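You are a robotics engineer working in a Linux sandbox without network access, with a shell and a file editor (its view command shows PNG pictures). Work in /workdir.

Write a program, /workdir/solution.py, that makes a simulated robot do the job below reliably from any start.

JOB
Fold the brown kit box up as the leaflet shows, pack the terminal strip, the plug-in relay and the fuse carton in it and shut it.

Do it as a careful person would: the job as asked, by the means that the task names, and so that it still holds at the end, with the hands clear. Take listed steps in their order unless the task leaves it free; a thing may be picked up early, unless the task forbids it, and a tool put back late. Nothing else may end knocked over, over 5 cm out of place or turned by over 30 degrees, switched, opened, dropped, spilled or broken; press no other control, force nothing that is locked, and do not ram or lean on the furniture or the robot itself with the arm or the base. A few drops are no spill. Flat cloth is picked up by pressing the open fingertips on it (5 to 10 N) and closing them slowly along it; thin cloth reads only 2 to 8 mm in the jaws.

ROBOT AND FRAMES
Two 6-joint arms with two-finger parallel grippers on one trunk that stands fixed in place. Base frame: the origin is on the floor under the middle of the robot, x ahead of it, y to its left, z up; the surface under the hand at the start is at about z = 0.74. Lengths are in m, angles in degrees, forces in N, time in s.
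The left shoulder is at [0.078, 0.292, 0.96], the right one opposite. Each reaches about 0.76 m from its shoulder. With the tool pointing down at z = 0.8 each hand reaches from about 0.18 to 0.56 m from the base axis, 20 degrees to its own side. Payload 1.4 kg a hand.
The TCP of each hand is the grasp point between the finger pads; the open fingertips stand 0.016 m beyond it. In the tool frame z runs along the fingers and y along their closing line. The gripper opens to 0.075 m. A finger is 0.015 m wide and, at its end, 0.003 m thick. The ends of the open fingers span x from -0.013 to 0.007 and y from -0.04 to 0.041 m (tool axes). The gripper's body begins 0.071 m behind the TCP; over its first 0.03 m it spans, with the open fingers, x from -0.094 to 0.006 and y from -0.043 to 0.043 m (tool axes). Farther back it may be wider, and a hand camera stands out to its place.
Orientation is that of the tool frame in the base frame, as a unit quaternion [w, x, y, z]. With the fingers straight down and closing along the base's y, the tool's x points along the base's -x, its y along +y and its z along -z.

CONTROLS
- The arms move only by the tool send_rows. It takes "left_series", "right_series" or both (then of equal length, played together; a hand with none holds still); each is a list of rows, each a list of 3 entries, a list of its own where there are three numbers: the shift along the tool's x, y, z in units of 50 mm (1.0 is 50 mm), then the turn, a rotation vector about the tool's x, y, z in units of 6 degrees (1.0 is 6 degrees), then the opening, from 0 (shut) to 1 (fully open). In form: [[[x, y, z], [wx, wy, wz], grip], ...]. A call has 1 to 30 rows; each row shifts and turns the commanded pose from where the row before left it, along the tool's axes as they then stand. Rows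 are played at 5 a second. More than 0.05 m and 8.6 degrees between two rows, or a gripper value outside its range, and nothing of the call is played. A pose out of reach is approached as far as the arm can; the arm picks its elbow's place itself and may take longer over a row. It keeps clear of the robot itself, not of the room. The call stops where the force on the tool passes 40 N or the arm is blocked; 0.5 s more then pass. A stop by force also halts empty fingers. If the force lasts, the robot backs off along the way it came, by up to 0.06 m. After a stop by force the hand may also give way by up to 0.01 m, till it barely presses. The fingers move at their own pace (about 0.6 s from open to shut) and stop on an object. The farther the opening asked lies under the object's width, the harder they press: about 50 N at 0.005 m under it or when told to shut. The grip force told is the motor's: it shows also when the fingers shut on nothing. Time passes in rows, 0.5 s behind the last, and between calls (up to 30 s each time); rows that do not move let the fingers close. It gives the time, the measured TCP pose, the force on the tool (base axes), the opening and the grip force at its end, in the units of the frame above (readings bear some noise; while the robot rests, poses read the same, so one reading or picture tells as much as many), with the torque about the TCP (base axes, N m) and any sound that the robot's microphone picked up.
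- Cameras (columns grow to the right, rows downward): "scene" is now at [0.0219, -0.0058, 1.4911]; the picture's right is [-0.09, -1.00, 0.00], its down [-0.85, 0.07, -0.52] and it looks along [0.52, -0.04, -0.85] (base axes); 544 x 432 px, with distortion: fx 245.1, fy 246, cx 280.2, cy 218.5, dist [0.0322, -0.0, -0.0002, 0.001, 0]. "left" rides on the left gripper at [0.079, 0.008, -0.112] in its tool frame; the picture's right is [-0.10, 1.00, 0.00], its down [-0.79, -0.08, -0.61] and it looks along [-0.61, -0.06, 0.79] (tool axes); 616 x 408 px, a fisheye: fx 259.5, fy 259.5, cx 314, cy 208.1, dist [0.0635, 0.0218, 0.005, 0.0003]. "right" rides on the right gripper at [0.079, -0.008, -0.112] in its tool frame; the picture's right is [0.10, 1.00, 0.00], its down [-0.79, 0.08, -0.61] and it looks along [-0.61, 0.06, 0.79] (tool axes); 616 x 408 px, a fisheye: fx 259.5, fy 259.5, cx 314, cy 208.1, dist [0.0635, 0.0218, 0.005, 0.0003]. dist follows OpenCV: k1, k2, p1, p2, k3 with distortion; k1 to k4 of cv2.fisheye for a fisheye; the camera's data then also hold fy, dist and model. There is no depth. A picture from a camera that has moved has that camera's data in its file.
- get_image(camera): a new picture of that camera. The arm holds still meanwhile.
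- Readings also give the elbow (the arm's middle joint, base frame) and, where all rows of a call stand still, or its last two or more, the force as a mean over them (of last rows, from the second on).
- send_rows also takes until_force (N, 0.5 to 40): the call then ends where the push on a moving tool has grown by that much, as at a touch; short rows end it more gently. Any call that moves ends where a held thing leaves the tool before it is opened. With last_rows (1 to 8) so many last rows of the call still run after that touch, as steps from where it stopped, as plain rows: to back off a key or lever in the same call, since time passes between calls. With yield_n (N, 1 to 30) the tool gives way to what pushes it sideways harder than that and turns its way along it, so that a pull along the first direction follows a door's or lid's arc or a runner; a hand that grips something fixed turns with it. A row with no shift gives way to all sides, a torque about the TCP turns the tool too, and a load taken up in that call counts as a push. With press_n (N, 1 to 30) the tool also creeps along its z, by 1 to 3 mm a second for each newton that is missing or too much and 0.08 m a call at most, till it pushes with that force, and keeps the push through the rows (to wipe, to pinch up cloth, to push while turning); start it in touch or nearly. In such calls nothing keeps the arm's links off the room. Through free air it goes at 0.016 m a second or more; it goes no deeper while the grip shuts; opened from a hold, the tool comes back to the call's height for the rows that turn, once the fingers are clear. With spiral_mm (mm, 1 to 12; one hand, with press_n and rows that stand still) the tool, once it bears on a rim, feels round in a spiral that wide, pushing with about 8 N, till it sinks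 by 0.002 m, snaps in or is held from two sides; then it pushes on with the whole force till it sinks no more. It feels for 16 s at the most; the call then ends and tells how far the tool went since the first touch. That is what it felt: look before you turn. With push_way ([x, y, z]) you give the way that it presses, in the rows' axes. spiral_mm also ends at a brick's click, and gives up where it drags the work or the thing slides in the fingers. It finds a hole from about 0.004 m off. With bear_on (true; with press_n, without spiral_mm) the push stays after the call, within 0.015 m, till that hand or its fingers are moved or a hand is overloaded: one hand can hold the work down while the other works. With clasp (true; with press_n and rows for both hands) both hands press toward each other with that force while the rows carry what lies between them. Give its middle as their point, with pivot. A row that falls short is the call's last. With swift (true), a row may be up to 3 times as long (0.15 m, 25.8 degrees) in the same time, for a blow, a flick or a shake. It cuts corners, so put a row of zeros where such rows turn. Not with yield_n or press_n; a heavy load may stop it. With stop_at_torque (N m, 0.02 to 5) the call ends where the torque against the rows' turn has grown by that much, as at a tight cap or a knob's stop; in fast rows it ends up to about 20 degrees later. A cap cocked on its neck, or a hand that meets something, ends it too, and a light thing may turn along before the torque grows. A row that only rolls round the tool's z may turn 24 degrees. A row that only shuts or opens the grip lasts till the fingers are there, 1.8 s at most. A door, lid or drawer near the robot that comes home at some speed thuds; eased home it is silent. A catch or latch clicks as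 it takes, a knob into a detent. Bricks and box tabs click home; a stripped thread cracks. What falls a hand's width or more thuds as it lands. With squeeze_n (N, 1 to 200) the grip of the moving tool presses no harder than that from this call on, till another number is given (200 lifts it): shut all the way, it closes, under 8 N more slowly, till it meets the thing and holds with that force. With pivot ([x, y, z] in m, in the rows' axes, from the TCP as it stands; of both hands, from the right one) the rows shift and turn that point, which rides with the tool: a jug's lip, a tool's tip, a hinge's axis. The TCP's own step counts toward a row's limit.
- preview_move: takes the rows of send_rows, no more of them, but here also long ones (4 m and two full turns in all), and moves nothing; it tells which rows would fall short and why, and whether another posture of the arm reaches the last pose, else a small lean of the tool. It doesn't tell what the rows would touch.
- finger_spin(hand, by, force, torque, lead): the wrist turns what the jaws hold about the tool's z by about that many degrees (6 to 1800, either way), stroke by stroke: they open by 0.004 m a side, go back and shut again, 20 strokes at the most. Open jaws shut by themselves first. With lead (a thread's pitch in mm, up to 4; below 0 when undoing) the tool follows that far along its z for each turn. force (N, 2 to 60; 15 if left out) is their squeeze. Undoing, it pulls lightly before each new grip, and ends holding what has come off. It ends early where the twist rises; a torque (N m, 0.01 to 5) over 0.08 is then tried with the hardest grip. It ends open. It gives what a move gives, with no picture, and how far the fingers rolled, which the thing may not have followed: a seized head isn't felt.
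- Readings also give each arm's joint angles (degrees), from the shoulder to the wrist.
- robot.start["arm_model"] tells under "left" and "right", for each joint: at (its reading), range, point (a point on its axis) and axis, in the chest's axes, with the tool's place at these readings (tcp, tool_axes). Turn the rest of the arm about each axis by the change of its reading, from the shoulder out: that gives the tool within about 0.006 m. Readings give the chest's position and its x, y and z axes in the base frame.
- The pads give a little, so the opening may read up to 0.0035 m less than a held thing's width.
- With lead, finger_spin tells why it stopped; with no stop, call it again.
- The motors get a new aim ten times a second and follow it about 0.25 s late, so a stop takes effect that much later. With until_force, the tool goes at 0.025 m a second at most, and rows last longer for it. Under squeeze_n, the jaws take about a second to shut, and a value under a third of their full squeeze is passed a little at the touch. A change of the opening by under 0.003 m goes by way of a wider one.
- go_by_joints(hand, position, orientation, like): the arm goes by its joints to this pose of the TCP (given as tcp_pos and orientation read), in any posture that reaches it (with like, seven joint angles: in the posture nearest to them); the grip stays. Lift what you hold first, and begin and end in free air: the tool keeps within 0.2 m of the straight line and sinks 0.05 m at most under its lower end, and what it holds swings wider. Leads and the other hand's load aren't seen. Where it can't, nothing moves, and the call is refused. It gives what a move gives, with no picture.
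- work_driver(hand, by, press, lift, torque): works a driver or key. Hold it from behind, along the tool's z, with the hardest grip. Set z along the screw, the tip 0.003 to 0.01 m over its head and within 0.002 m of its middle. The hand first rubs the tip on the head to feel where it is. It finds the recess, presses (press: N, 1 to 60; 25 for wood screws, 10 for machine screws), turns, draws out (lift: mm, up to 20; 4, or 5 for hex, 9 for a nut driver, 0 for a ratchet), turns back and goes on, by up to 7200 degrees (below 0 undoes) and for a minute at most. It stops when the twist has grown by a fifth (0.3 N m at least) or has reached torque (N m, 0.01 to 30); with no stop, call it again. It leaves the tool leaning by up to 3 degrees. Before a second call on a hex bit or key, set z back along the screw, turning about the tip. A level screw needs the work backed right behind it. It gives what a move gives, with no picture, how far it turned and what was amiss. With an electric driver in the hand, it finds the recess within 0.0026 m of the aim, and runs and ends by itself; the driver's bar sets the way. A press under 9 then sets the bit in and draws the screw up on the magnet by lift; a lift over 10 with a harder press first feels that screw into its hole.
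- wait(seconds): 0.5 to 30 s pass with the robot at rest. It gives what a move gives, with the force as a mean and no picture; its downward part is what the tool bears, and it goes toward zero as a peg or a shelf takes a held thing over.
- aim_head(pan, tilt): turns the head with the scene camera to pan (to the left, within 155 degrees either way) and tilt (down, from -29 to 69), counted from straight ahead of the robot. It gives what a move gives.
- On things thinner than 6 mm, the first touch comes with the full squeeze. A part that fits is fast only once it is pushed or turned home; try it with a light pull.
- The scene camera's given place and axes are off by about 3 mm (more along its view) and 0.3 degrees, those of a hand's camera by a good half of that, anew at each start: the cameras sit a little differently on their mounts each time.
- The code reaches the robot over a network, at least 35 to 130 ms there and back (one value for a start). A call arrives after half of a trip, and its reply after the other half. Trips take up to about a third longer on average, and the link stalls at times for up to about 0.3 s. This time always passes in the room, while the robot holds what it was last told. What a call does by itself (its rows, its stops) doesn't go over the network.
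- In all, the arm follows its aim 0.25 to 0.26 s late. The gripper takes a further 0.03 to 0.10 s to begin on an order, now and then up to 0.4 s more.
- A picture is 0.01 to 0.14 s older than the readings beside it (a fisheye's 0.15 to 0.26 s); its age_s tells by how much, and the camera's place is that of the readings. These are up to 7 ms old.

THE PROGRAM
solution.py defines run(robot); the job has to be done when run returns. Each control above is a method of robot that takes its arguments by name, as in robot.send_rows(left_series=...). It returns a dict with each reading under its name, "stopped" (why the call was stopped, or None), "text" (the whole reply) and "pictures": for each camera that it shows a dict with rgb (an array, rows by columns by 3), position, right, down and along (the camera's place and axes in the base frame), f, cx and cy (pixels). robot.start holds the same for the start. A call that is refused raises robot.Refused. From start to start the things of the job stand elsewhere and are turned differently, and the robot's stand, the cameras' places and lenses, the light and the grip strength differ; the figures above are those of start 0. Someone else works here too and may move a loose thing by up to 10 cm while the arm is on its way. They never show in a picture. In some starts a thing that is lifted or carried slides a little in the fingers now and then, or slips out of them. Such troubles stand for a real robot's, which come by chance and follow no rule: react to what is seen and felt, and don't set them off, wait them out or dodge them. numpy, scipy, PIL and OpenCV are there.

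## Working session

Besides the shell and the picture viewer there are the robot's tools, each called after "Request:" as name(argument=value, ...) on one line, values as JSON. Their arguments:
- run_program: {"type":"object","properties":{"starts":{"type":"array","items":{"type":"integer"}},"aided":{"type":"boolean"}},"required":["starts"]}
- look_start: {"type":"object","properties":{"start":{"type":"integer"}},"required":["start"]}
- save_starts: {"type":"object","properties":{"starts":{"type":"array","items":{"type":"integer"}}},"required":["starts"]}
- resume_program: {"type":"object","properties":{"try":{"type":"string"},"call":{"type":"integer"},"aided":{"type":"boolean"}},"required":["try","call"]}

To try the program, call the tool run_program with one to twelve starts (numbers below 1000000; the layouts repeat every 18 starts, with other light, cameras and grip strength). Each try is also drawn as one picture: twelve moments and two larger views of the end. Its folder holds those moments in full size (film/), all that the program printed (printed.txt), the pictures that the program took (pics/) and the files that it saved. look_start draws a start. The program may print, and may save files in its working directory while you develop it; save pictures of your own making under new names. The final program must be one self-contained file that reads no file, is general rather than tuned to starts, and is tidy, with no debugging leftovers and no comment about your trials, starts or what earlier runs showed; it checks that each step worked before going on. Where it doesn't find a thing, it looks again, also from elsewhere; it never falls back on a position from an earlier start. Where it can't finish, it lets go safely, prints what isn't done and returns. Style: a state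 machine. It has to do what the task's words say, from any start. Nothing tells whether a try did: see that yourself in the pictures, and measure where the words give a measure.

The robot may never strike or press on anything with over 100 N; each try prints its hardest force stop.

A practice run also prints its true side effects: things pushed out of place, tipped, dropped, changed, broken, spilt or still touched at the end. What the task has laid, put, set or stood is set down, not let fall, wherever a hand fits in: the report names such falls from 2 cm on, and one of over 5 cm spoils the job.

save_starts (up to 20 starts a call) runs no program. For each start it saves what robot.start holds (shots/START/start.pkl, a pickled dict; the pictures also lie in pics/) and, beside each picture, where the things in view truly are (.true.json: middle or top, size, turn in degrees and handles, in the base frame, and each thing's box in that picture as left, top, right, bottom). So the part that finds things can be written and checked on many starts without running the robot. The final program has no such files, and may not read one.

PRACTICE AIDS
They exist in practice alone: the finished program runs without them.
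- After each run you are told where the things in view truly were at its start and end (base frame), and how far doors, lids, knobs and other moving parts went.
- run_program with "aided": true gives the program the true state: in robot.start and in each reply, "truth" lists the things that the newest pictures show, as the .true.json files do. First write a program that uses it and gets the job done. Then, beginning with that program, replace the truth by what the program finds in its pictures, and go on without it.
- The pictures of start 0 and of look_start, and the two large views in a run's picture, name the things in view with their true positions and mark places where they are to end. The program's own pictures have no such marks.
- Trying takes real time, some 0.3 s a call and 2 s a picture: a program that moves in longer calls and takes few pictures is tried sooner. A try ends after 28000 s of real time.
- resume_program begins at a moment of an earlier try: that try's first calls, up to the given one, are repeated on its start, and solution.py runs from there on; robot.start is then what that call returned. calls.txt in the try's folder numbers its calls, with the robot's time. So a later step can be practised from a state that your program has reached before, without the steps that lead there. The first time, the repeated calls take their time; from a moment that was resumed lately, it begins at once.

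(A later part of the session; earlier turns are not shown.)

```bash
cd /workdir && ls && wc -l src/* && cat mk.sh && cat src/head.py src/geom.py src/kin.py
```

```text
ex
mk.sh
old
pics
runs
shots
solution.py
src
start0
w
   230 src/bench.py
    49 src/camera.py
   144 src/close.py
   194 src/dev.py
   123 src/find.py
   301 src/fold.py
    83 src/geom.py
    16 src/head.py
   113 src/job.py
    71 src/kin.py
   112 src/model.py
   215 src/pack.py
   199 src/rig.py
   110 src/track0.py
   141 src/world.py
  2101 total
#!/bin/bash
# ./mk.sh final | ./mk.sh ex/x.py [RUN CALL]
cd /workdir; (cd src; cat head.py geom.py kin.py model.py camera.py track0.py world.py find.py rig.py bench.py fold.py pack.py close.py job.py) > solution.py
[ "$1" != final ] && cat src/dev.py $1 >> solution.py
if [ -n "$2" ]; then python3 - "$2" "$3" <<'Q'
import sys,glob,pickle,base64,zlib,os
d=sorted(glob.glob('runs/'+sys.argv[1]+'*'))[-1];C=pickle.load(open(d+'/checks.pkl','rb'));c=C[int(sys.argv[2])]
open('solution.py','a').write('\nRESUME=%r\n'%(base64.b64encode(zlib.compress(pickle.dumps((c,C['table'],C['start'])))).decode()))
print('resume',os.path.basename(d),'call',sys.argv[2],pickle.loads(c)['state'])
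Q
fi
python3 -c "import ast;ast.parse(open('solution.py').read())"
"""Fold the kit box, pack the three parts in it and shut it.

The job is a state machine (class Job). Below it lie the skills (Folder, Packer, Closer), the paths and poses at the
box (Bench), the arm control (Rig) and the estimate of the box, the arms and the cameras (World).
All lengths are in mm, angles in degrees and forces in N.
"""
import re
from collections import Counter, namedtuple
from contextlib import contextmanager
from itertools import product

import cv2
import numpy as np
from scipy.ndimage import gaussian_filter, label, map_coordinates
from scipy.spatial.transform import Rotation

# ---------------------------------------------------------------- geometry

X, Y, Z = np.eye(3)


def unit(v):
    v = np.asarray(v, float)
    return v / (np.linalg.norm(v, axis=-1, keepdims=True) + 1e-12)


def turn(axis, angle):
    """Rotation matrix for a turn about an axis."""
    x, y, z = unit(axis)
    k = np.array([[0, -z, y], [z, 0, -x], [-y, x, 0]])
    a = np.radians(angle)
    return np.eye(3) + np.sin(a) * k + (1 - np.cos(a)) * k @ k


def from_rotvec(v):
    return turn(v, np.linalg.norm(v))


def rotvec(R):
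    return Rotation.from_matrix(R).as_rotvec(degrees=True)


def frame(R=np.eye(3), p=(0, 0, 0)):
    T = np.eye(4)
    T[:3, :3], T[:3, 3] = R, p
    return T


def inverse(T):
    return frame(T[:3, :3].T, -T[:3, :3].T @ T[:3, 3])


def about(point, axis, angle):
    """Rigid turn about the line through a point."""
    R = turn(axis, angle)
    return frame(R, point - R @ point)


def apply(T, points):
    return np.asarray(points, float) @ T[:3, :3].T + T[:3, 3]


def shifted(T, d):
    return frame(T[:3, :3], T[:3, 3] + d)


def blend(A, B, s):
    R = A[:3, :3] @ from_rotvec(s * rotvec(A[:3, :3].T @ B[:3, :3]))
    return frame(R, (1 - s) * A[:3, 3] + s * B[:3, 3])


def cosd(a):
    return np.cos(np.radians(a))


def sind(a):
    return np.sin(np.radians(a))


def heading(a):
    return np.array([cosd(a), sind(a)])


def wrap(a, period=360):
    return (a + period / 2) % period - period / 2


def pointing(lean, camera):
    """The tool's rotation when the hand leans by angles toward x and y and has its camera on the given side."""
    z = -unit([*np.tan(np.radians(lean)), 1])
    y = unit(np.cross(z, [*camera, 0]))
    return np.c_[np.cross(y, z), y, z]


def read_pose(reply, hand):
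    w, x, y, z = reply[hand + "_orientation"]
    return frame(Rotation.from_quat([x, y, z, w]).as_matrix(), 1000 * np.array(reply[hand + "_tcp_pos"]))


# ---------------------------------------------------------------- the arm's kinematics

JOINTS = [0, 1, 3, 4, 5, 6]
FINGER_REACH = 16.0
FULL_GAP = 75.0


class Chain:
    """Forward and inverse kinematics of one arm, from the robot's own description."""

    def __init__(self, start, hand):
        model = start["arm_model"][hand]
        chest = 1000 * np.array(start["chest position"])
        self.side = 1 if hand == "left" else -1
        self.at = np.array(model["at"])[JOINTS]
        self.limits = np.array(model["range"])[JOINTS]
        self.points = 1000 * np.array(model["point"])[JOINTS] + chest
        self.axes = unit(np.array(model["axis"])[JOINTS])
        u, _, vt = np.linalg.svd(np.array(model["tool_axes"]).T)
        self.tool = frame(u @ vt, 1000 * np.array(model["tcp"]) + chest)
        points, _, tool = self.links([0, 0, 90, 0, 90, 0])
        self.column = np.array([*points[0][:2], points[1][2]])
        self.shoulder_offset = points[1][0] - points[0][0]
        self.upper = points[2][2] - points[1][2]
        fore = points[3] - points[2]
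        self.fore, self.fore_bend = np.hypot(fore[0], fore[2]), np.degrees(np.arctan2(fore[2], fore[0]))
        self.wrist_offset = points[4][0] - points[3][0]
        self.wrist = apply(inverse(tool), [points[4][0], points[5][1], points[5][2]])

    def links(self, q):
        """Joint points, joint axes and the tool's pose at joint angles q."""
        T, points, axes = np.eye(4), [], []
        for point, axis, angle in zip(self.points, self.axes, q - self.at):
            points.append(apply(T, point))
            axes.append(T[:3, :3] @ axis)
            T = T @ about(point, axis, angle)
        return np.array(points), np.array(axes), T @ self.tool

    def solve(self, T, offset=0):
        """Joint angles for a tool pose, less their offset, and the least room (degrees) that they leave to any limit."""
        w = apply(T, self.wrist) - self.column
        yaw = np.degrees(np.arctan2(w[1], w[0]))
        R = turn(Z, -yaw) @ T[:3, :3]
        swing = np.degrees(np.arcsin(np.clip(R[1, 2], -1, 1)))
        pitch = np.degrees(np.arctan2(-R[2, 2], R[0, 2]))
        rest = turn(Z, -swing) @ turn(Y, -pitch) @ R
        roll = np.degrees(np.arctan2(rest[2, 1], rest[1, 1]))
        out = np.hypot(w[0], w[1]) - self.shoulder_offset - self.wrist_offset * cosd(pitch)
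        up = w[2] + self.wrist_offset * sind(pitch)
        c = (out ** 2 + up ** 2 - self.upper ** 2 - self.fore ** 2) / (2 * self.upper * self.fore)
        bend = np.degrees(np.arccos(np.clip(c, -1, 1)))
        lean = np.degrees(np.arctan2(out, up) - np.arctan2(self.fore * sind(bend), self.upper + self.fore * cosd(bend)))
        elbow = bend + self.fore_bend
        q = np.array([-self.side * yaw, lean, elbow, pitch - lean - elbow + 90, 90 + self.side * swing, -self.side * roll]) - offset
        room = min((q - self.limits[:, 0]).min(), (self.limits[:, 1] - q).min(), bend - 10 - 200 * max(c - 1, 0))
        return q, room

    def reach(self, T, offset, tip):
        """Joint angles within the limits. Where a joint runs out, the tool's tip keeps its place and the tool leans."""
        q = self.solve(T, offset)[0]
        for _ in range(3):
            held = np.clip(q, *(self.limits + [1.5, -1.5]).T)
            points, axes, tool = self.links(held + offset)
            miss = apply(T, tip) - apply(tool, tip)
            if np.linalg.norm(miss) < 0.2:
                break
            J = np.radians(np.cross(axes[:3], apply(tool, tip) - points[:3])).T
            q = held + np.r_[np.linalg.solve(J.T @ J + 0.02 * np.eye(3), J.T @ miss).clip(-10, 10), 0, 0, 0]
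        return q
```

```bash
cd /workdir && cat src/rig.py src/bench.py
```

```text
# ---------------------------------------------------------------- moving the arms

STIFFNESS = np.radians([80, 80, 80, 10, 10, 10])  # N m a degree, for each joint
NO_LOAD = np.zeros(6)
MOST_GIVE = 76.0  # a command that leads the tool by much more counts as a blocked arm
TIP = FINGER_REACH * Z
HAND_BALLS = np.array([(-37, 0, -62, 76), (90, 0, -120, 28), (-44, 0, -166, 40)])  # middles and radii, in the tool frame


class Setback(Exception):
    """A step did not go as planned."""


def attempts(count, trouble):
    """Rounds for a loop that is left as soon as its step has worked."""
    yield from range(count)
    raise Setback(trouble)


def load_at(force, tip=TIP):
    """A force (base axes) that the hand exerts at a point of the tool."""
    return np.r_[force, tip]


def row_count(start, end):
    step = inverse(start) @ end
    return int(1 + max(np.linalg.norm(step[:3, 3]) / 49, np.linalg.norm(rotvec(step[:3, :3])) / 8.5))


def rows_between(start, end, gap, count):
    steps = [inverse(blend(start, end, i / count)) @ blend(start, end, (i + 1) / count) for i in range(count)]
    return [[(step[:3, 3] / 50).tolist(), (rotvec(step[:3, :3]) / 6).tolist(), float(gap / FULL_GAP)] for step in steps]


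class Arm:
    """What has been asked of one arm, and how far its joints trail their command either way."""

    def __init__(self, pose):
        self.command, self.aim, self.gap, self.load = pose, pose, FULL_GAP, NO_LOAD
        self.jaws, self.way = FULL_GAP, np.zeros(6)
        self.drag = np.array([0.35, 0.65, 0.5, 0.5, 0.45, 0.42]) * [[1], [1]]


class Rig:
    """The robot, driven in true poses of the base frame, with the joints' give and friction allowed for.
    A path is a list of keys, and a key is a pose, a gap and a load."""

    def __init__(self, robot):
        self.robot, self.reply = robot, robot.start
        self.world = World(robot.start)
        self.arms = {hand: Arm(read_pose(robot.start, hand)) for hand in HANDS}
        self.clicks = 0

    def tool(self, hand):
        return self.world.tool(hand, self.reply)

    def gap(self, hand):
        return 1000 * self.reply[hand + "_finger_gap"]

    def joints(self, hand):
        return self.world.chains[hand].solve(read_pose(self.reply, hand))[0]

    def joints_for(self, hand, pose, load=NO_LOAD):
        """The joint readings at which the tool truly has this pose."""
        return self.world.chains[hand].reach(pose, self.world.offset(hand), load[3:])

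    def ease(self, hand, pose):
        """The least room that a pose leaves: to a joint's limit, to the stretched arm and to the trunk."""
        q, room = self.world.chains[hand].solve(pose, self.world.offset(hand))
        balls = apply(pose, HAND_BALLS[:, :3])
        trunk = np.hypot(np.maximum(balls[:, 0] - TRUNK_FRONT, 0), np.maximum(balls[:, 2] - TRUNK_TOP, 0)) - HAND_BALLS[:, 3]
        return min(room, q[2] - 35, trunk.min() / 2)

    def commands(self, hand, path):
        """The commanded poses and openings that take a hand along a path."""
        arm, chain = self.arms[hand], self.world.chains[hand]
        commands, last = [], self.joints(hand)
        for pose, gap, load in path:
            q = self.joints_for(hand, pose, load)
            moves = abs(q - last) > 0.08
            arm.way, last = np.where(moves, np.sign(q - last), arm.way), np.where(moves, q, last)
            points, axes, tool = chain.links(q)
            give = np.cross(axes, apply(tool, load[3:]) - points) @ load[:3] / 1000 / STIFFNESS
            give /= max(1, np.linalg.norm(chain.links(q + give)[2][:3, 3] - tool[:3, 3]) / MOST_GIVE)
            q = np.clip(q + give + np.where(arm.way > 0, arm.drag[0], -arm.drag[1]), *(chain.limits + [0.5, -0.5]).T)
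            # The gripper opens on its way to a change of under 3 mm, so none is asked of it.
            gap = path[-1][1] if abs(gap - path[-1][1]) <= 3.2 else gap
            arm.jaws = gap if abs(gap - arm.jaws) > 3.2 or gap in (0, FULL_GAP) else arm.jaws
            commands.append((chain.links(q)[2], arm.jaws))
        arm.aim, arm.gap, arm.load = path[-1]
        return commands

    def note(self, reply):
        self.reply = reply
        self.clicks += str(reply.get("heard")).count("click")

    def play(self, paths, rest=0, carrying=False, **options):
        """Move hands along their paths together. Card that shifts in the jaws ends a call, which is then taken up again."""
        commands = {hand: self.commands(hand, path) for hand, path in paths.items()}
        count, done = max(map(len, commands.values())) + rest, 0
        while done < count:
            series, reached = {hand + "_series": [] for hand in paths}, []
            while done < count and len(reached) < 26:
                goals = {hand: commands[hand][min(done, len(commands[hand]) - 1)] for hand in paths}
                parts = max(row_count(self.arms[hand].command, goals[hand][0]) for hand in paths)
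                for hand, (pose, gap) in goals.items():
                    series[hand + "_series"] += rows_between(self.arms[hand].command, pose, gap, parts)
                    self.arms[hand].command = pose
                done += 1
                reached += [done] * parts
            self.note(self.robot.send_rows(**series, **options))
            stop = self.reply["stopped"]
            if stop or "out of reach" in self.reply["text"]:
                for hand in paths:
                    self.arms[hand].command = read_pose(self.reply, hand)
                row = re.search(r"row (\d+).*held thing left", stop or "")
                if carrying or not row:
                    for hand in paths:
                        self.arms[hand].aim, self.arms[hand].load = self.tool(hand), NO_LOAD
                    raise Setback(stop or "a pose is out of reach")
                done = min(reached[min(int(row[1]), len(reached)) - 1], count - 1)

    def route(self, hand, poses, gap, pace=40.0):
        """A path through free air: the fingertips go straight, and the wrist turns within its limits."""
        chain, last, path = self.world.chains[hand], self.arms[hand].aim, []
        for pose in poses:
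            q0, q1, a, b = chain.solve(last)[0], chain.solve(pose)[0], apply(last, TIP), apply(pose, TIP)
            count = int(1 + max(np.linalg.norm(b - a) / pace, abs(q1 - q0)[4:].max() / 7, np.linalg.norm(pose[:3, 2] - last[:3, 2]) / 0.1))
            for s in np.arange(1, count + 1) / count:
                R = chain.links(q0 + s * (q1 - q0))[2][:3, :3]
                path.append((frame(R, a + s * (b - a) - R @ TIP), gap, NO_LOAD))
            last = pose
        return path

    def travel(self, hand, *poses, gap=None, pace=40.0, **options):
        self.play({hand: self.route(hand, poses, self.arms[hand].gap if gap is None else gap, pace)}, **options)

    def vantage(self, hand, place, distance, twist=0):
        """A pose that points at a place on the table from a distance, and leans toward the shoulder as far as the reach asks."""
        toward = self.world.chains[hand].column[:2] - place
        facing = turn(Z, np.degrees(np.arctan2(toward[1], toward[0])))
        turns = [facing @ pointing((lean, 0), heading(twist)) for lean in range(0, 61, 6)]
        return max((frame(R, [*place, TABLE_Z] - R @ (TIP + distance * Z)) for R in turns), key=lambda pose: min(self.ease(hand, pose), 12))

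    def retire(self, *hands):
        """Take hands up and aside, out of the head camera's view."""
        paths = {}
        for hand in hands:
            aim, rest = self.arms[hand].aim, self.vantage(hand, np.array([290, 400 * self.world.chains[hand].side]), 240)
            raised = blend(aim, shifted(aim, (rest[2, 3] - aim[2, 3]) * Z), 0.5)
            if np.linalg.norm(aim - rest) > 1:
                paths[hand] = self.route(hand, [raised, rest] if self.ease(hand, raised) > 5 else [rest], FULL_GAP, 45)
        if paths:
            self.play(paths)

    def withdraw(self):
        """Stop pressing, let go, and draw both hands back along their fingers and away."""
        for stage in range(4):
            for hand in HANDS:
                tool, gap = self.tool(hand), min(self.gap(hand) + 25, FULL_GAP) if stage == 0 and self.gap(hand) > 1.5 else self.gap(hand)
                self.arms[hand].aim = tool
                try:
                    if stage == 0:
                        self.play({hand: [(tool, gap, NO_LOAD)]}, rest=3, squeeze_n=50)
                    elif stage == 3:
                        self.retire(hand)
                    elif tool[2, 3] < TABLE_Z + 200:
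                        self.travel(hand, shifted(tool, 70 * (Z if stage == 2 else -tool[:3, 2])), gap=gap, pace=15)
                except (Setback, self.robot.Refused) as trouble:
                    print(f"The {hand} hand is hindered: {trouble}")

    def miss(self, hand):
        """How far the fingertips are from their aim."""
        return apply(self.arms[hand].aim, TIP) - apply(self.tool(hand), TIP)

    def settle(self, hand, **options):
        """In free air, work off what friction leaves between the tool and its aim, and learn that friction."""
        arm = self.arms[hand]
        for _ in range(4):
            if np.linalg.norm(self.miss(hand)) < 1.2:
                break
            short = (self.joints_for(hand, arm.aim, arm.load) - self.joints(hand)) * arm.way
            arm.drag = np.clip(arm.drag + 0.5 * short * [arm.way > 0, arm.way < 0], 0.1, 1.6)
            self.play({hand: [(arm.aim, arm.gap, arm.load)]}, rest=1, **options)

    def wait(self, seconds):
        self.note(self.robot.wait(seconds=seconds))

    def picture(self, camera):
        """A new picture, taken at rest, with the arms in it marked."""
        self.wait(0.5)
        picture = Picture(self.robot.get_image(camera=camera)["pictures"][camera])
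        self.world.hide_arms(camera, picture, self.reply)
        return picture

    def top_view(self, camera, picture, *grid):
        return TopView(picture, self.world.eye(camera, picture, self.reply), *grid)


# ---------------------------------------------------------------- poses and paths at the box

TIP_HALF = np.array([5.0, 3.0])
A, V = np.eye(2)
STATION_Y = 50.0
FAR_X, MIDDLE_X, CLAMP_X = 338.0, 380.0, 408.0  # how far off the box stands for the work on its different parts
Lookout = namedtuple("Lookout", "tip lean sideways", defaults=(20, False))  # a place from which a hand sees the box at a slant


def with_gap(key, gap):
    return key[0], gap, key[2]


def sweep(name, low, high, step=3):
    return [{name: angle} for angle in np.arange(low, high + 1, step)]


def moved(key, by):
    return shifted(key[0], by), key[1], key[2]


class Bench:
    """Hand paths in work coordinates: a toward the robot, v toward the lid, z up, from the middle of the box's floor.
    The fore hand is the one at the front wall's end of the blank, the aft hand the one at the lid's end."""

    def __init__(self, rig, table):
        self.rig, self.world, self.table = rig, rig.world, table
        self.near = 1 if self.world.box()[0, 0] < 0 else -1
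        self.fore, self.aft = HANDS[::self.near]
        self.own = {self.fore: -V, self.aft: V}
        self.mirror = np.array([self.near, 1, 1])
        self.outer_x = np.clip(table.near_edge + 130, CLAMP_X, 436)
        self.unchecked = None

    def station(self, x):
        """The box's place and yaw for work at this distance from the robot."""
        return np.array([x, STATION_Y * self.near, 90 + 90 * self.near])

    def key(self, tip, lean, camera, gap=0.0, finger=(0, 0), force=(0, 0, 0)):
        """A pose, gap and load. The hand leans by angles toward a and v and has its camera on the given side.
        `tip` is the lowest point of the fingertips' middle, or of the finger on the given side."""
        R = pointing(self.mirror[:2] * lean, self.mirror[:2] * camera)
        point = np.array([0, np.sign(R[:2, 1] @ (self.mirror[:2] * finger)) * gap / 2, FINGER_REACH])
        place = self.mirror * tip + Z * (abs(R[2, :2]) @ TIP_HALF) - R @ point
        box = self.world.box()
        return box @ frame(R, place), gap, load_at(box[:3, :3] @ (self.mirror * force), point)

    def path(self, hand, keys, pace):
        arm = self.rig.arms[hand]
        last, path = (arm.aim, arm.gap, arm.load), []
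        for pose, gap, load in keys:
            far = np.linalg.norm(apply(pose, load[3:]) - apply(last[0], load[3:])) / pace
            turned = np.linalg.norm(rotvec(last[0][:3, :3].T @ pose[:3, :3])) / min(7.0, 2 + pace / 2)
            count = int(np.ceil(max(far, turned, np.linalg.norm(load[:3] - last[2][:3]) / 6, 0.5)))
            for s in np.arange(1, count + 1) / count:
                path.append((blend(last[0], pose, s), last[1] + s * (gap - last[1]), last[2] + s * (load - last[2])))
            last = (pose, gap, load)
        return path

    def go(self, hand, *keys, pace=30.0, **options):
        if keys:
            self.rig.play({hand: self.path(hand, keys, pace)}, **options)

    def go_both(self, keys, pace=30.0, **options):
        self.rig.play({hand: self.path(hand, keys[hand], pace) for hand in keys}, **options)

    def lag(self, hand, way):
        """How far the fingertips are short of their aim along a way."""
        return self.rig.miss(hand) @ self.world.box()[:3, :3] @ (self.mirror * way)

    def insist(self, hand, key, way, force, gain, most, within):
        """Push harder along a way until the fingertips are at their aim. Gives the force that it took."""
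        for _ in range(6):
            lag = self.lag(hand, way)
            if lag < within or force >= most:
                break
            force = min(force + gain * lag, most)
            self.go(hand, key(force), rest=1)
        return force

    def standby(self, hand, v=None, gap=FULL_GAP):
        """A key above the hand's own end of the blank."""
        raised = hand == self.aft and self.world.angle("back") > 15
        v = (-150 if hand == self.fore else 340 if raised else 270) if v is None else v
        return self.key((0, v, 170 if raised else 110), 15 * self.own[hand], self.own[hand], gap)

    def stand_by(self, *hands):
        self.rig.play({hand: self.rig.route(hand, [self.standby(hand)[0]], FULL_GAP) for hand in hands or HANDS})

    def look(self, hand, **options):
        """Bring a hand to rest and fit the box to its picture."""
        self.rig.settle(hand, **options)
        self.world.loosen(1, 0.4)
        if self.world.track(hand, self.rig.picture(hand), self.rig.reply) < 0.3:
            raise Setback("the box is not where it was")

    def find_again(self, hand, skip=()):
        """After a touch that may have moved the box, and turned the creases to skip. Gives the view."""
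        world, picture = self.world, self.rig.picture(hand)
        world.loosen(9, 3)
        if world.track(hand, picture, self.rig.reply, (24, 16, 10, 6, 4, 3, 3), skip) < 0.3:
            raise Setback("the box is not where it was")
        return BoxView(picture, inverse(world.box()) @ world.eye(hand, picture, self.rig.reply), world.angles())

    def gauge(self, hand, lookout, *searches):
        """Measure creases from where the hand is and from a lookout. Each search is a list of guesses for some angles."""
        names = [name for guesses in searches for name in guesses[0]]
        views = [self.find_again(hand, names)]
        if lookout:
            camera = A if lookout.sideways else self.own[hand]
            self.rig.travel(hand, self.key(lookout.tip, lookout.lean * self.own[hand], camera)[0], gap=0)
            views.append(self.find_again(hand, names))
        for guesses in searches:
            self.world.measure(views, guesses)

    @contextmanager
    def checked(self, *gauging):
        """Round a touch that may turn creases: they are gauged after it, or after the setback that cuts it short."""
        self.unchecked = gauging
        yield
        self.gauge(*gauging)
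        self.unchecked = None

    def reassess(self):
        self.stand_by()
        self.gauge(*self.unchecked or (self.fore, None))
        self.unchecked = None

    def pin_for(self, hand, end):
        """A place on the card and a side for the camera, at which a hand can take the box from where it is to an end pose."""
        move, own = end @ inverse(self.world.box()), self.own[hand]

        def ease(pin):
            poses = [self.key((*pin[0], z), 12 * own, pin[1])[0] for z in (0, 90)]
            return min(12, *[self.rig.ease(hand, T @ pose) for T in (np.eye(4), move) for pose in poses])

        rows = (222, 260) if hand == self.aft else (-20, -105) if self.world.angle("front") < 3 else (-20,)
        return max([((a, v), unit(side * A + own)) for a in (0, 40, -40, 70) for v in rows for side in (0.7, 0.2, 1.5, -0.4)], key=ease)

    def shift(self, goal):
        """Slide the box to a place and yaw under the shut fingers of both hands."""
        end = frame(turn(Z, goal[2]), (*goal[:2], TABLE_Z))
        pins = {hand: self.pin_for(hand, end) for hand in HANDS}

        def keys(box, *heights, force=0):
            move = box @ inverse(self.world.box())
            drag = lambda at: unit(apply(end, self.mirror * [*at, 0]) - apply(self.world.box(), self.mirror * [*at, 0]))
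            return {hand: [(move @ self.key((*at, z), 12 * self.own[hand], camera)[0], 0, load_at(force * (0.5 * drag(at) - Z)))
                           for z in heights] for hand, (at, camera) in pins.items()}

        self.rig.play({hand: self.rig.route(hand, [above[0][0]], 0) for hand, above in keys(self.world.box(), 90).items()})
        self.find_again(self.aft)
        self.look(self.fore)
        start = self.world.box()
        self.go_both(keys(start, 10))
        self.go_both(keys(start, 2), pace=4)
        self.go_both(keys(blend(start, end, 0.03), CARD, force=6), pace=4)
        steps = [keys(blend(start, end, s), CARD, force=6) for s in (0.25, 0.5, 0.75, 1)]
        self.go_both({hand: [step[hand][0] for step in steps] for hand in HANDS}, pace=8)
        self.go_both(keys(end, CARD, 90))
        self.world.reset(BOX, goal, [6, 6, 3])
        self.stand_by()
        self.find_again(self.fore)

    def take_station(self, x):
        """Slide the box to where the work at hand is in reach. It trails the fingers, so they aim beyond."""
        goal = self.station(x)
        for attempt in attempts(6, "the box does not slide to its place"):
            off = self.world.x[BOX] - goal
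            off[2] = wrap(off[2])
            if (abs(off - [4 * np.sign(x - MIDDLE_X), 0, 0]) < np.multiply([14, 24, 5.5], max(1, attempt / 2))).all():
                break
            self.shift(goal - np.clip(0.3 * (1 + attempt) * off, [-7, -10, -7], [7, 10, 7]))


class Hinge:
    """Keys for a hand whose jaws lie across a crease: x runs from the crease inward, and a positive lean is inward.
    The tilt is along the crease, toward the camera's side."""

    def __init__(self, bench, origin, inward, camera, tilt=0):
        self.bench, self.origin, self.inward, self.camera, self.tilt = bench, np.array(origin), inward, camera, tilt

    def key(self, side, x, z, lean, gap, push=0.0, lift=0.0):
        along = np.degrees(np.arctan2(sind(self.tilt), cosd(self.tilt) * cosd(lean)))
        return self.bench.key((*(self.origin + x * self.inward), z), lean * self.inward + along * self.camera,
                              self.camera, gap, side * self.inward, (*(push * self.inward), lift))

    def outer(self, *place):
        return self.key(-1, *place)

    def inner(self, *place):
        return self.key(1, *place)


class Hold:
    """One hand pressed down on the box, which it keeps in place while the other works."""

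    def __init__(self, bench, hand, tip, lean, camera, weight, gap=0.0, rise=None):
        self.bench, self.hand = bench, hand
        key = lambda up, force=0: bench.key(tip + up * Z, lean, camera, gap, force=-force * Z)
        bench.go(hand, key(rise or 90 - tip[2]))
        bench.look(hand)
        bench.go(hand, key(7), pace=20)
        bench.rig.settle(hand)
        self.key = key(0, weight)
        bench.go(hand, key(-0.5), self.key, pace=3.5)

    def brace(self, push):
        """Push along v as well, against what the other hand does."""
        pose, gap, load = self.key
        self.bench.go(self.hand, (pose, gap, load + load_at(push * self.bench.world.box()[:3, 1], np.zeros(3))))

    def lift(self, height=90):
        pose, gap, _ = self.key
        self.bench.go(self.hand, (pose, gap, NO_LOAD), (shifted(pose, height * Z), gap, NO_LOAD))


class FrontHold(Hold):
    """The fore hand holds the front wall down, low enough for the lid to swing over it."""

    def __init__(self, bench, weight=12):
        bench.go(bench.fore, bench.key((20, -110, 120), -20 * V, unit(A + V), 50))
        super().__init__(bench, bench.fore, (20, -72, 50), -30 * V, V, weight, gap=50, rise=35)

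    def leave(self):
        key = lambda v, z: self.bench.key((20, v, z), -30 * V, V, 50)
        self.lift(1)
        self.bench.go(self.hand, key(-80, 62), key(-125, 75), self.bench.key((20, -160, 130), -25 * V, unit(2 * A + V), 60), pace=15)
```

```bash
cd /workdir && cat src/fold.py
```

```text
# ---------------------------------------------------------------- folding the blank

LEAST_BITE = 11.0  # how high an edge has to stand for the jaws to take it
FRONT_CREASES = ("front", "top", "inner")
FRONT_HOME = dict(front=89.5, top=80, inner=99)
FRONT_STAGES = [(0, 0, 0), (0, 16, 0), (20, 16, 3), (36, 14, 9), (52, 19, 3), (52, 35, 30), (52, 53, 58)]
FRONT_GUESSES = [FRONT_HOME] + [dict(zip(FRONT_CREASES, angles)) for a, b in zip(FRONT_STAGES, FRONT_STAGES[1:]) for angles in np.linspace(a, b, 6)]


def peak_for(rest):
    """How far a crease has to be bent for it to spring back to an angle."""
    return (rest + 5.4) / 0.63


def rest_after(peak):
    return 0.63 * peak - 5.4


def inner_crease(front, top):
    """Where the inner wall's crease lies (x, z), counted from the front wall's crease."""
    return np.array([-48.1 * cosd(front) - 6.7 * cosd(front + top), 48.1 * sind(front) + 6.7 * sind(front + top)])


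class Folder:
    """The folds that turn the blank into a tray with a creased lid."""

    def __init__(self, bench):
        self.bench, self.rig, self.world = bench, bench.rig, bench.world
        self.fore, self.aft = bench.fore, bench.aft

    def prise(self, hand, hinge, length, angle, leans=None):
        """Lift a flat panel's edge: one finger pins the card inside the crease, the other draws the edge in as the hand leans."""
        go, rig = self.bench.go, self.rig
        edge, height = length * cosd(angle), length * sind(angle)
        x = 70 - edge
        squeeze = 11 if leans or height > 4 else 13
        leans = leans or ((5, 13, 20, 26, 31) if height > 4 else (4, 10, 16, 21))

        def key(lean, gap, push=2, share=0.0):
            pose, _, load = hinge.inner(min(x, gap + 2 - edge), CARD, lean, gap, push, -23)
            return pose, 0.0 if push else gap, load * [1, 1, 1, 1, 1 - 2 * share, 1]

        go(hand, hinge.inner(x - 2, height + 28, -4, FULL_GAP))
        self.bench.look(hand)
        go(hand, hinge.inner(x + 1, 9, -4, FULL_GAP), pace=8)
        rig.settle(hand)
        go(hand, hinge.inner(x, 2, -4, FULL_GAP), key(-4, FULL_GAP, 0, 0.2), pace=3)
        rig.arms[hand].gap = 0.0
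        go(hand, key(-3, 68, share=0.2), rest=3, squeeze_n=squeeze)
        span = rig.gap(hand)
        for i, lean in enumerate(leans):
            before = rig.gap(hand)
            go(hand, key(lean, span), pace=2, squeeze_n=squeeze - (0.5 * (i + 1) if i else 0))
            if rig.gap(hand) < before - 10:
                break
        rig.arms[hand].gap = rig.gap(hand)
        go(hand, hinge.inner(x, CARD, lean / 2, FULL_GAP, 0, -23), hinge.inner(x, CARD, 0, FULL_GAP),
           hinge.inner(x - 3, 60, -4, FULL_GAP), pace=12)
        return 2 * lean

    def take_edge(self, hand, hinge, length, angle, crease=(0, 0)):
        """Put the jaws round a raised edge. Gives the hand's lean and the depth of the bite."""
        lean = np.clip(angle - 33, -20, -4)
        height = crease[1] + length * sind(angle)
        depth = min(height / cosd(lean), 0.55 * length)
        x = crease[0] - length * cosd(angle) - 1.4 * sind(angle) - depth * sind(lean)
        z = max(height - depth * cosd(lean) - 1, 0)
        gap = min(FULL_GAP, (depth * cosd(angle - lean) + CARD) / sind(angle - lean) + 18)
        down = -3 if z < 1 else 0
        self.bench.go(hand, hinge.outer(x - 8, height + 24, lean, gap))
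        self.bench.look(hand)
        self.bench.go(hand, hinge.outer(x - 8, z + 4, lean, gap), pace=8)
        self.rig.settle(hand)
        self.bench.go(hand, hinge.outer(x - 7, z, lean, gap, 0, down), hinge.outer(x, z, lean, gap - 14, 0, down), pace=4, squeeze_n=50)
        return lean, depth

    @staticmethod
    def bite(hinge, length, grip, angle, down=2, push=0, crease=(0, 0)):
        """The key at which the jaws hold a panel's edge at an angle."""
        lean, depth = max(grip[0], angle - 90), grip[1]
        x = crease[0] - length * cosd(angle) - 1.4 * sind(angle) - depth * sind(lean)
        z = crease[1] + 0.4 + length * sind(angle) - 1.4 * cosd(angle) - depth * cosd(lean)
        gap = min(FULL_GAP, (depth * cosd(angle - lean) + CARD) / sind(angle - lean))
        return with_gap(hinge.outer(x, max(z, 0), lean, gap, push, -down), max(gap - 6, 0))

    def clamp(self, hand, hinge, length, angle, peak, drag=0.0):
        """Bend a panel over in the jaws, as far as their bite allows. On the way the box is pushed off, to make room for the hand."""
        grip = self.take_edge(hand, hinge, length, angle)
        depth = grip[1]
        peak = peak if depth > 16.5 else min(peak, 110, 30 + 4.5 * depth)
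        drag = drag * X * (peak > 120)
        way = [*np.arange(angle + 5, peak, 8), peak]
        self.bench.go(hand, *[moved(self.bite(hinge, length, grip, a), drag * np.clip((a - 85) / 40, 0, 1)) for a in way], pace=6, rest=1)
        self.world.x[BOX] += drag
        self.rig.wait(15 if peak > 120 else 3)
        back = 0.63 * peak
        self.bench.go(hand, *[self.bite(hinge, length, grip, a, 1) for a in np.linspace(peak, back, 7)[1:]], pace=9)
        lean, x = max(grip[0], back - 90), -(length - depth) * cosd(back) - 12 - depth * max(cosd(back), 0)
        self.bench.go(hand, hinge.outer(x, length * sind(back) - depth, lean, 45), hinge.outer(x, length + 25, lean, 45), pace=12)
        return peak

    def stroke(self, hand, hinge, length, angle, peak):
        """Bend a standing panel over with one finger, while the other pins the card inside the crease."""
        x = min(length + 7, 68 - length * cosd(angle))

        def key(a):
            lean = -2 + 35 * np.clip((a - angle) / max(85 - angle, 40), 0, 1)
            face = np.arange(0, length + 0.1, 0.25)[:, None] * [-cosd(a), sind(a)] + 1.4 * np.array([-sind(a), 1 - cosd(a)])
            face -= [x, CARD + 3 * sind(lean)]
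            span = (face @ [-cosd(lean), sind(lean)])[face @ [sind(lean), cosd(lean)] >= 0].max()
            return hinge.inner(x, CARD, lean, min(FULL_GAP, span - 1.5 * (a - angle) / (peak - angle)), 3 * min(1, (a - angle) / 40), -21)

        go = self.bench.go
        go(hand, hinge.inner(x, length * sind(angle) + 22, -2, FULL_GAP))
        self.bench.look(hand)
        go(hand, hinge.inner(x, 9, -2, FULL_GAP), pace=12)
        self.rig.settle(hand)
        go(hand, hinge.inner(x, 2, -2, FULL_GAP), hinge.inner(x, CARD, -2, FULL_GAP, 0, -21), pace=3)
        go(hand, *map(key, np.linspace(angle, peak, 12)), pace=1, rest=2, squeeze_n=200)
        self.rig.wait(15)
        go(hand, hinge.inner(x, CARD, 20, FULL_GAP, 0, -13), hinge.inner(x, CARD, 5, FULL_GAP), hinge.inner(x, length + 25, 0, FULL_GAP), pace=8)
        return peak

    def raise_pair(self, hand, kind, crease, length, goal, least):
        """Stand up the side walls or the lid's wings: the far one, then the near one."""
        bench, world = self.bench, self.world
        for s in (-1, 1):
            name, peak = (kind, s * bench.near), peak_for(goal)
            hinge = lambda tilt: Hinge(bench, (s * crease[0], crease[1]), -s * A, bench.own[hand], tilt)
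            lookout = Lookout((-25 * s, -60 if kind == "side" else 210, 90))
            for _ in attempts(12, f"a {kind} does not stay up"):
                angle = world.angle(name)
                if angle > least:
                    break
                if s > 0 or angle < 40:
                    bench.take_station(bench.outer_x if s > 0 else FAR_X)
                with bench.checked(hand, lookout, sweep(name, 0, 104)):
                    if length * sind(angle) < LEAST_BITE:
                        bent = self.prise(hand, hinge(0), length, angle)
                    elif s > 0 and angle > 62:
                        bent = self.stroke(hand, hinge(16), length, angle, peak + 2.5)
                    else:
                        bent = self.clamp(hand, hinge(20), length, angle, 122 if s > 0 else peak, (s < 0) * max(CLAMP_X - world.x[0], 0))
                    if kind == "side" and bent > 130:
                        for end in ("front ear", "back ear"):
                            world.expect((end, name[1]), -13, 3)
                if world.angle(name) > 78:
                    peak = min(peak + (goal - world.angle(name)) / 0.63, peak_for(goal) + 10)
        bench.stand_by(hand)

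    def sides(self):
        self.raise_pair(self.fore, "side", (SIDE_U, -30), 48, 88.5, 84)

    def wings(self):
        self.raise_pair(self.aft, "wing", (WING_U, 220), 40, 92.5, 88.5)

    def ear_name(self, s, end):
        return "front ear" if end < 0 else "back ear", s * self.bench.near

    def ear(self, hand, s, end, peak):
        """Take an ear between the jaws from above and swing it round its upright crease."""
        bench, name = self.bench, self.ear_name(s, end)
        angle, out = self.world.angle(name), 38 / np.tan(np.radians(self.world.angle(("side", name[1]))))
        first, back = max(25 if s > 0 else 0, angle), rest_after(peak) + 2
        way = lambda a: np.array([-s * sind(a), end * cosd(a)])

        def key(a, gap, z=31, out=0.0, turned=None, push=0.0):
            place = np.array([s * (SIDE_U + out), end * EAR_V]) + (42 if s < 0 else 32) * way(a)
            return bench.key((*place, z), (0, 0), -s * way(a if turned is None else turned), gap, force=(*(push * way(a + 90)), 0))

        bench.go(hand, key(angle, 36, 72, out, first))
        bench.look(hand)
        bench.go(hand, key(angle, 36, 31, out, first), pace=15)
        bench.go(hand, key(first, 0, 31, out / 2), rest=2, squeeze_n=50)
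        bench.go(hand, *[key(a, 0, push=0.8 * a / peak) for a in [*np.arange(first + 15, peak - 5, 15), peak]], pace=10)
        self.rig.wait(15)
        bench.go(hand, *[key(a, 0) for a in np.linspace(peak, back, 4)[1:]], pace=12)
        bench.go(hand, key(back, 30), rest=1)
        bench.go(hand, key(back, 30, 75))

    def ears(self, end, peak, least):
        """Fold in the two ears at the front (-1) or the back (1), while the other hand holds the box."""
        bench, world = self.bench, self.world
        hand, other = (self.fore, self.aft)[::-end]
        lookout = Lookout((0, -130, 90), 0) if end < 0 else Lookout((0, 75, 90))
        todo = [s for s in (-1, 1) if world.angle(self.ear_name(s, end)) < least]
        if not todo:
            return
        bench.take_station(MIDDLE_X if world.angle(("wing", bench.near)) < 45 else CLAMP_X)
        bench.go(hand, bench.standby(hand, end * 210, 30))
        locked = self.pitch() > 255
        if locked:
            hold = Hold(bench, other, (0, -77, 50), -42 * V, A, 13)
        else:
            hold = Hold(bench, other, (0, -end * 108, CARD), 28 * bench.own[other], A, 18)
        for s in todo:
            name = self.ear_name(s, end)
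            searches = [sweep(name, -21, 112)] + ([] if locked else [sweep(("side", name[1]), 66, 96)])
            for attempt in attempts(4, "an ear does not stay in"):
                with bench.checked(hand, lookout, *searches):
                    self.ear(hand, s, end, peak + 2 * attempt)
                if world.angle(name) >= least - 5 * attempt:
                    break
        bench.go(hand, bench.standby(hand))
        hold.lift()
        bench.stand_by(other)

    def pitch(self):
        """The inner wall's angle to the floor."""
        return sum(map(self.world.angle, FRONT_CREASES))

    def hold_floor(self):
        return Hold(self.bench, self.aft, (20, 60, CARD), 38 * V, A, 19)

    def raise_front(self):
        """Draw the front wall upright by the inner wall's edge."""
        bench, world, hand = self.bench, self.world, self.fore
        hold, hinge, pitch = self.hold_floor(), Hinge(bench, (14, -WALL_V), V, A), self.pitch()
        grip = self.take_edge(hand, hinge, 46.2, pitch, inner_crease(world.angle("front"), world.angle("top")))
        key = lambda front, p, push, down=0: self.bite(hinge, 46.2, grip, p, down, push, inner_crease(front, 0.7 * (p - front)))
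        for pull, stages in ((2, [(2, pitch + 8, 0, 1), (6, pitch + 18, 0, 1), (14, 45, 0.5), (24, 58, 1)]),
                             (3, [(38, 70, 1.8), (54, 82, 2.8), (68, 92, 3.6)]), (4, [(80, 102, 4.2), (91, 113, 4.8, 1)])):
            hold.brace(-pull)
            bench.go(hand, *[key(*stage) for stage in stages if stage[1] > pitch and stage[0] > world.angle("front") - 6], pace=7)
        self.rig.wait(30)
        hold.brace(-3)
        last = key(55, 72, 0)
        bench.go(hand, key(80, 97, 4), key(68, 85, 2), last, pace=9)
        bench.go(hand, with_gap(last, 40), rest=1)
        bench.go(hand, (shifted(last[0], 40 * Z), 40, NO_LOAD))
        hold.lift()

    def roll_front(self):
        """Roll the inner wall over the ears and squeeze it home, till its tabs click into the floor."""
        bench, world, hand = self.bench, self.world, self.fore
        hold, hinge = self.hold_floor(), Hinge(bench, (12, -WALL_V), V, A)

        def key(front, p, lean, push, down, off=0):
            """The inner finger on the inner wall's back."""
            x, z = (inner_crease(front, min(0.65 * (p - front), 100)) + [0, 1.4] + 33 * np.array([-cosd(p), sind(p)])
                    - (1.4 + off) * np.array([sind(p), cosd(p)]))
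            return hinge.inner(x, z, lean, 50 if p < 165 else (x + 1.4 + 35 * cosd(front)) / cosd(lean), push, -down)

        front, pitch = world.angle("front"), self.pitch()
        near = key(front, pitch, -40, 0, 0, 18)
        bench.go(hand, moved(near, 40 * Z - 30 * world.box()[:3, 1]), near, squeeze_n=50)
        bench.look(hand)
        hold.brace(-2)
        bench.go(hand, key(front, pitch, -40, 0, 0, 3), key(front + 8, pitch + 12, -40, 0.6, 0), pace=6)
        for stages in ([(70, 100, -40, 1.2, 0), (78, 120, -40, 1.6, 1)], [(81, 145, -40, 1.6, 2.5), (82, 165, -36, 1.3, 4.5), (83, 180, -26, 1, 6)],
                       [(84, 195, -14, 0.5, 8), (85, 210, -5, 0, 8)], [(87, 225, 0, 0, 8), (89, 240, 0, 0, 6)]):
            bench.go(hand, *[key(*stage) for stage in stages if stage[1] > pitch + 15], pace=6, rest=1)
        bench.go(hand, key(90, 255, 0, 0, 4), with_gap(key(90, 270, 0, 0, 2), 0), pace=6, rest=1)
        for squeeze in (28, 20, 14, 10, 7):
            bench.go(hand, with_gap(hinge.inner(8, 15, 0, 9, 0, -18), 0), rest=4, squeeze_n=squeeze)
            if self.rig.clicks >= 2:
                break
        bench.go(hand, hinge.inner(8, 15, 0, 9))
        bench.go(hand, hinge.inner(20, 16, 0, 36), rest=2)
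        locked = self.rig.clicks >= 2
        bench.go(hand, *([] if locked else [hinge.inner(45, 50, 0, 75)]), hinge.inner(20, 100, 0, 36 if locked else 75))
        hold.lift()

    def front(self):
        """Raise the front wall and roll it over the ears, until it stays and both of its tabs have clicked."""
        bench, world = self.bench, self.world
        for _ in attempts(9, "the front wall does not stay rolled over"):
            if self.pitch() > 255:
                break
            bench.take_station(MIDDLE_X)
            flat = self.pitch() < 11 and world.angle("front") < 6
            with bench.checked(self.fore, Lookout((0, -140, 90 if flat else 125), 0), FRONT_GUESSES):
                if flat:
                    self.prise(self.fore, Hinge(bench, (18, 3 - INNER_V), V, A), 49.2, self.pitch(), (5, 13, 20, 26, 32, 38))
                elif world.angle("front") < 35:
                    self.raise_front()
                else:
                    self.roll_front()
        for name, angle in [*FRONT_HOME.items(), *product(product(("side", "front ear"), (1, -1)), [89.5])]:
            world.expect(name, angle)
        bench.stand_by()
        for weight in (14, 20, 24):
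            if self.rig.clicks < 2:
                FrontHold(bench, weight).leave()
                bench.stand_by(self.fore)

    def flap(self):
        bench, hinge = self.bench, Hinge(self.bench, (10, FLAP_V), -V, A)
        for _ in attempts(8, "the flap does not stay up"):
            angle = self.world.angle("flap")
            if angle > 46:
                break
            bench.take_station(CLAMP_X)
            with bench.checked(self.aft, Lookout((0, 270, 90), 0), sweep("flap", 0, 72)):
                if 39 * sind(angle) < LEAST_BITE:
                    self.prise(self.aft, hinge, 39, angle)
                else:
                    self.clamp(self.aft, hinge, 39, angle, 98)
        bench.stand_by(self.aft)
```

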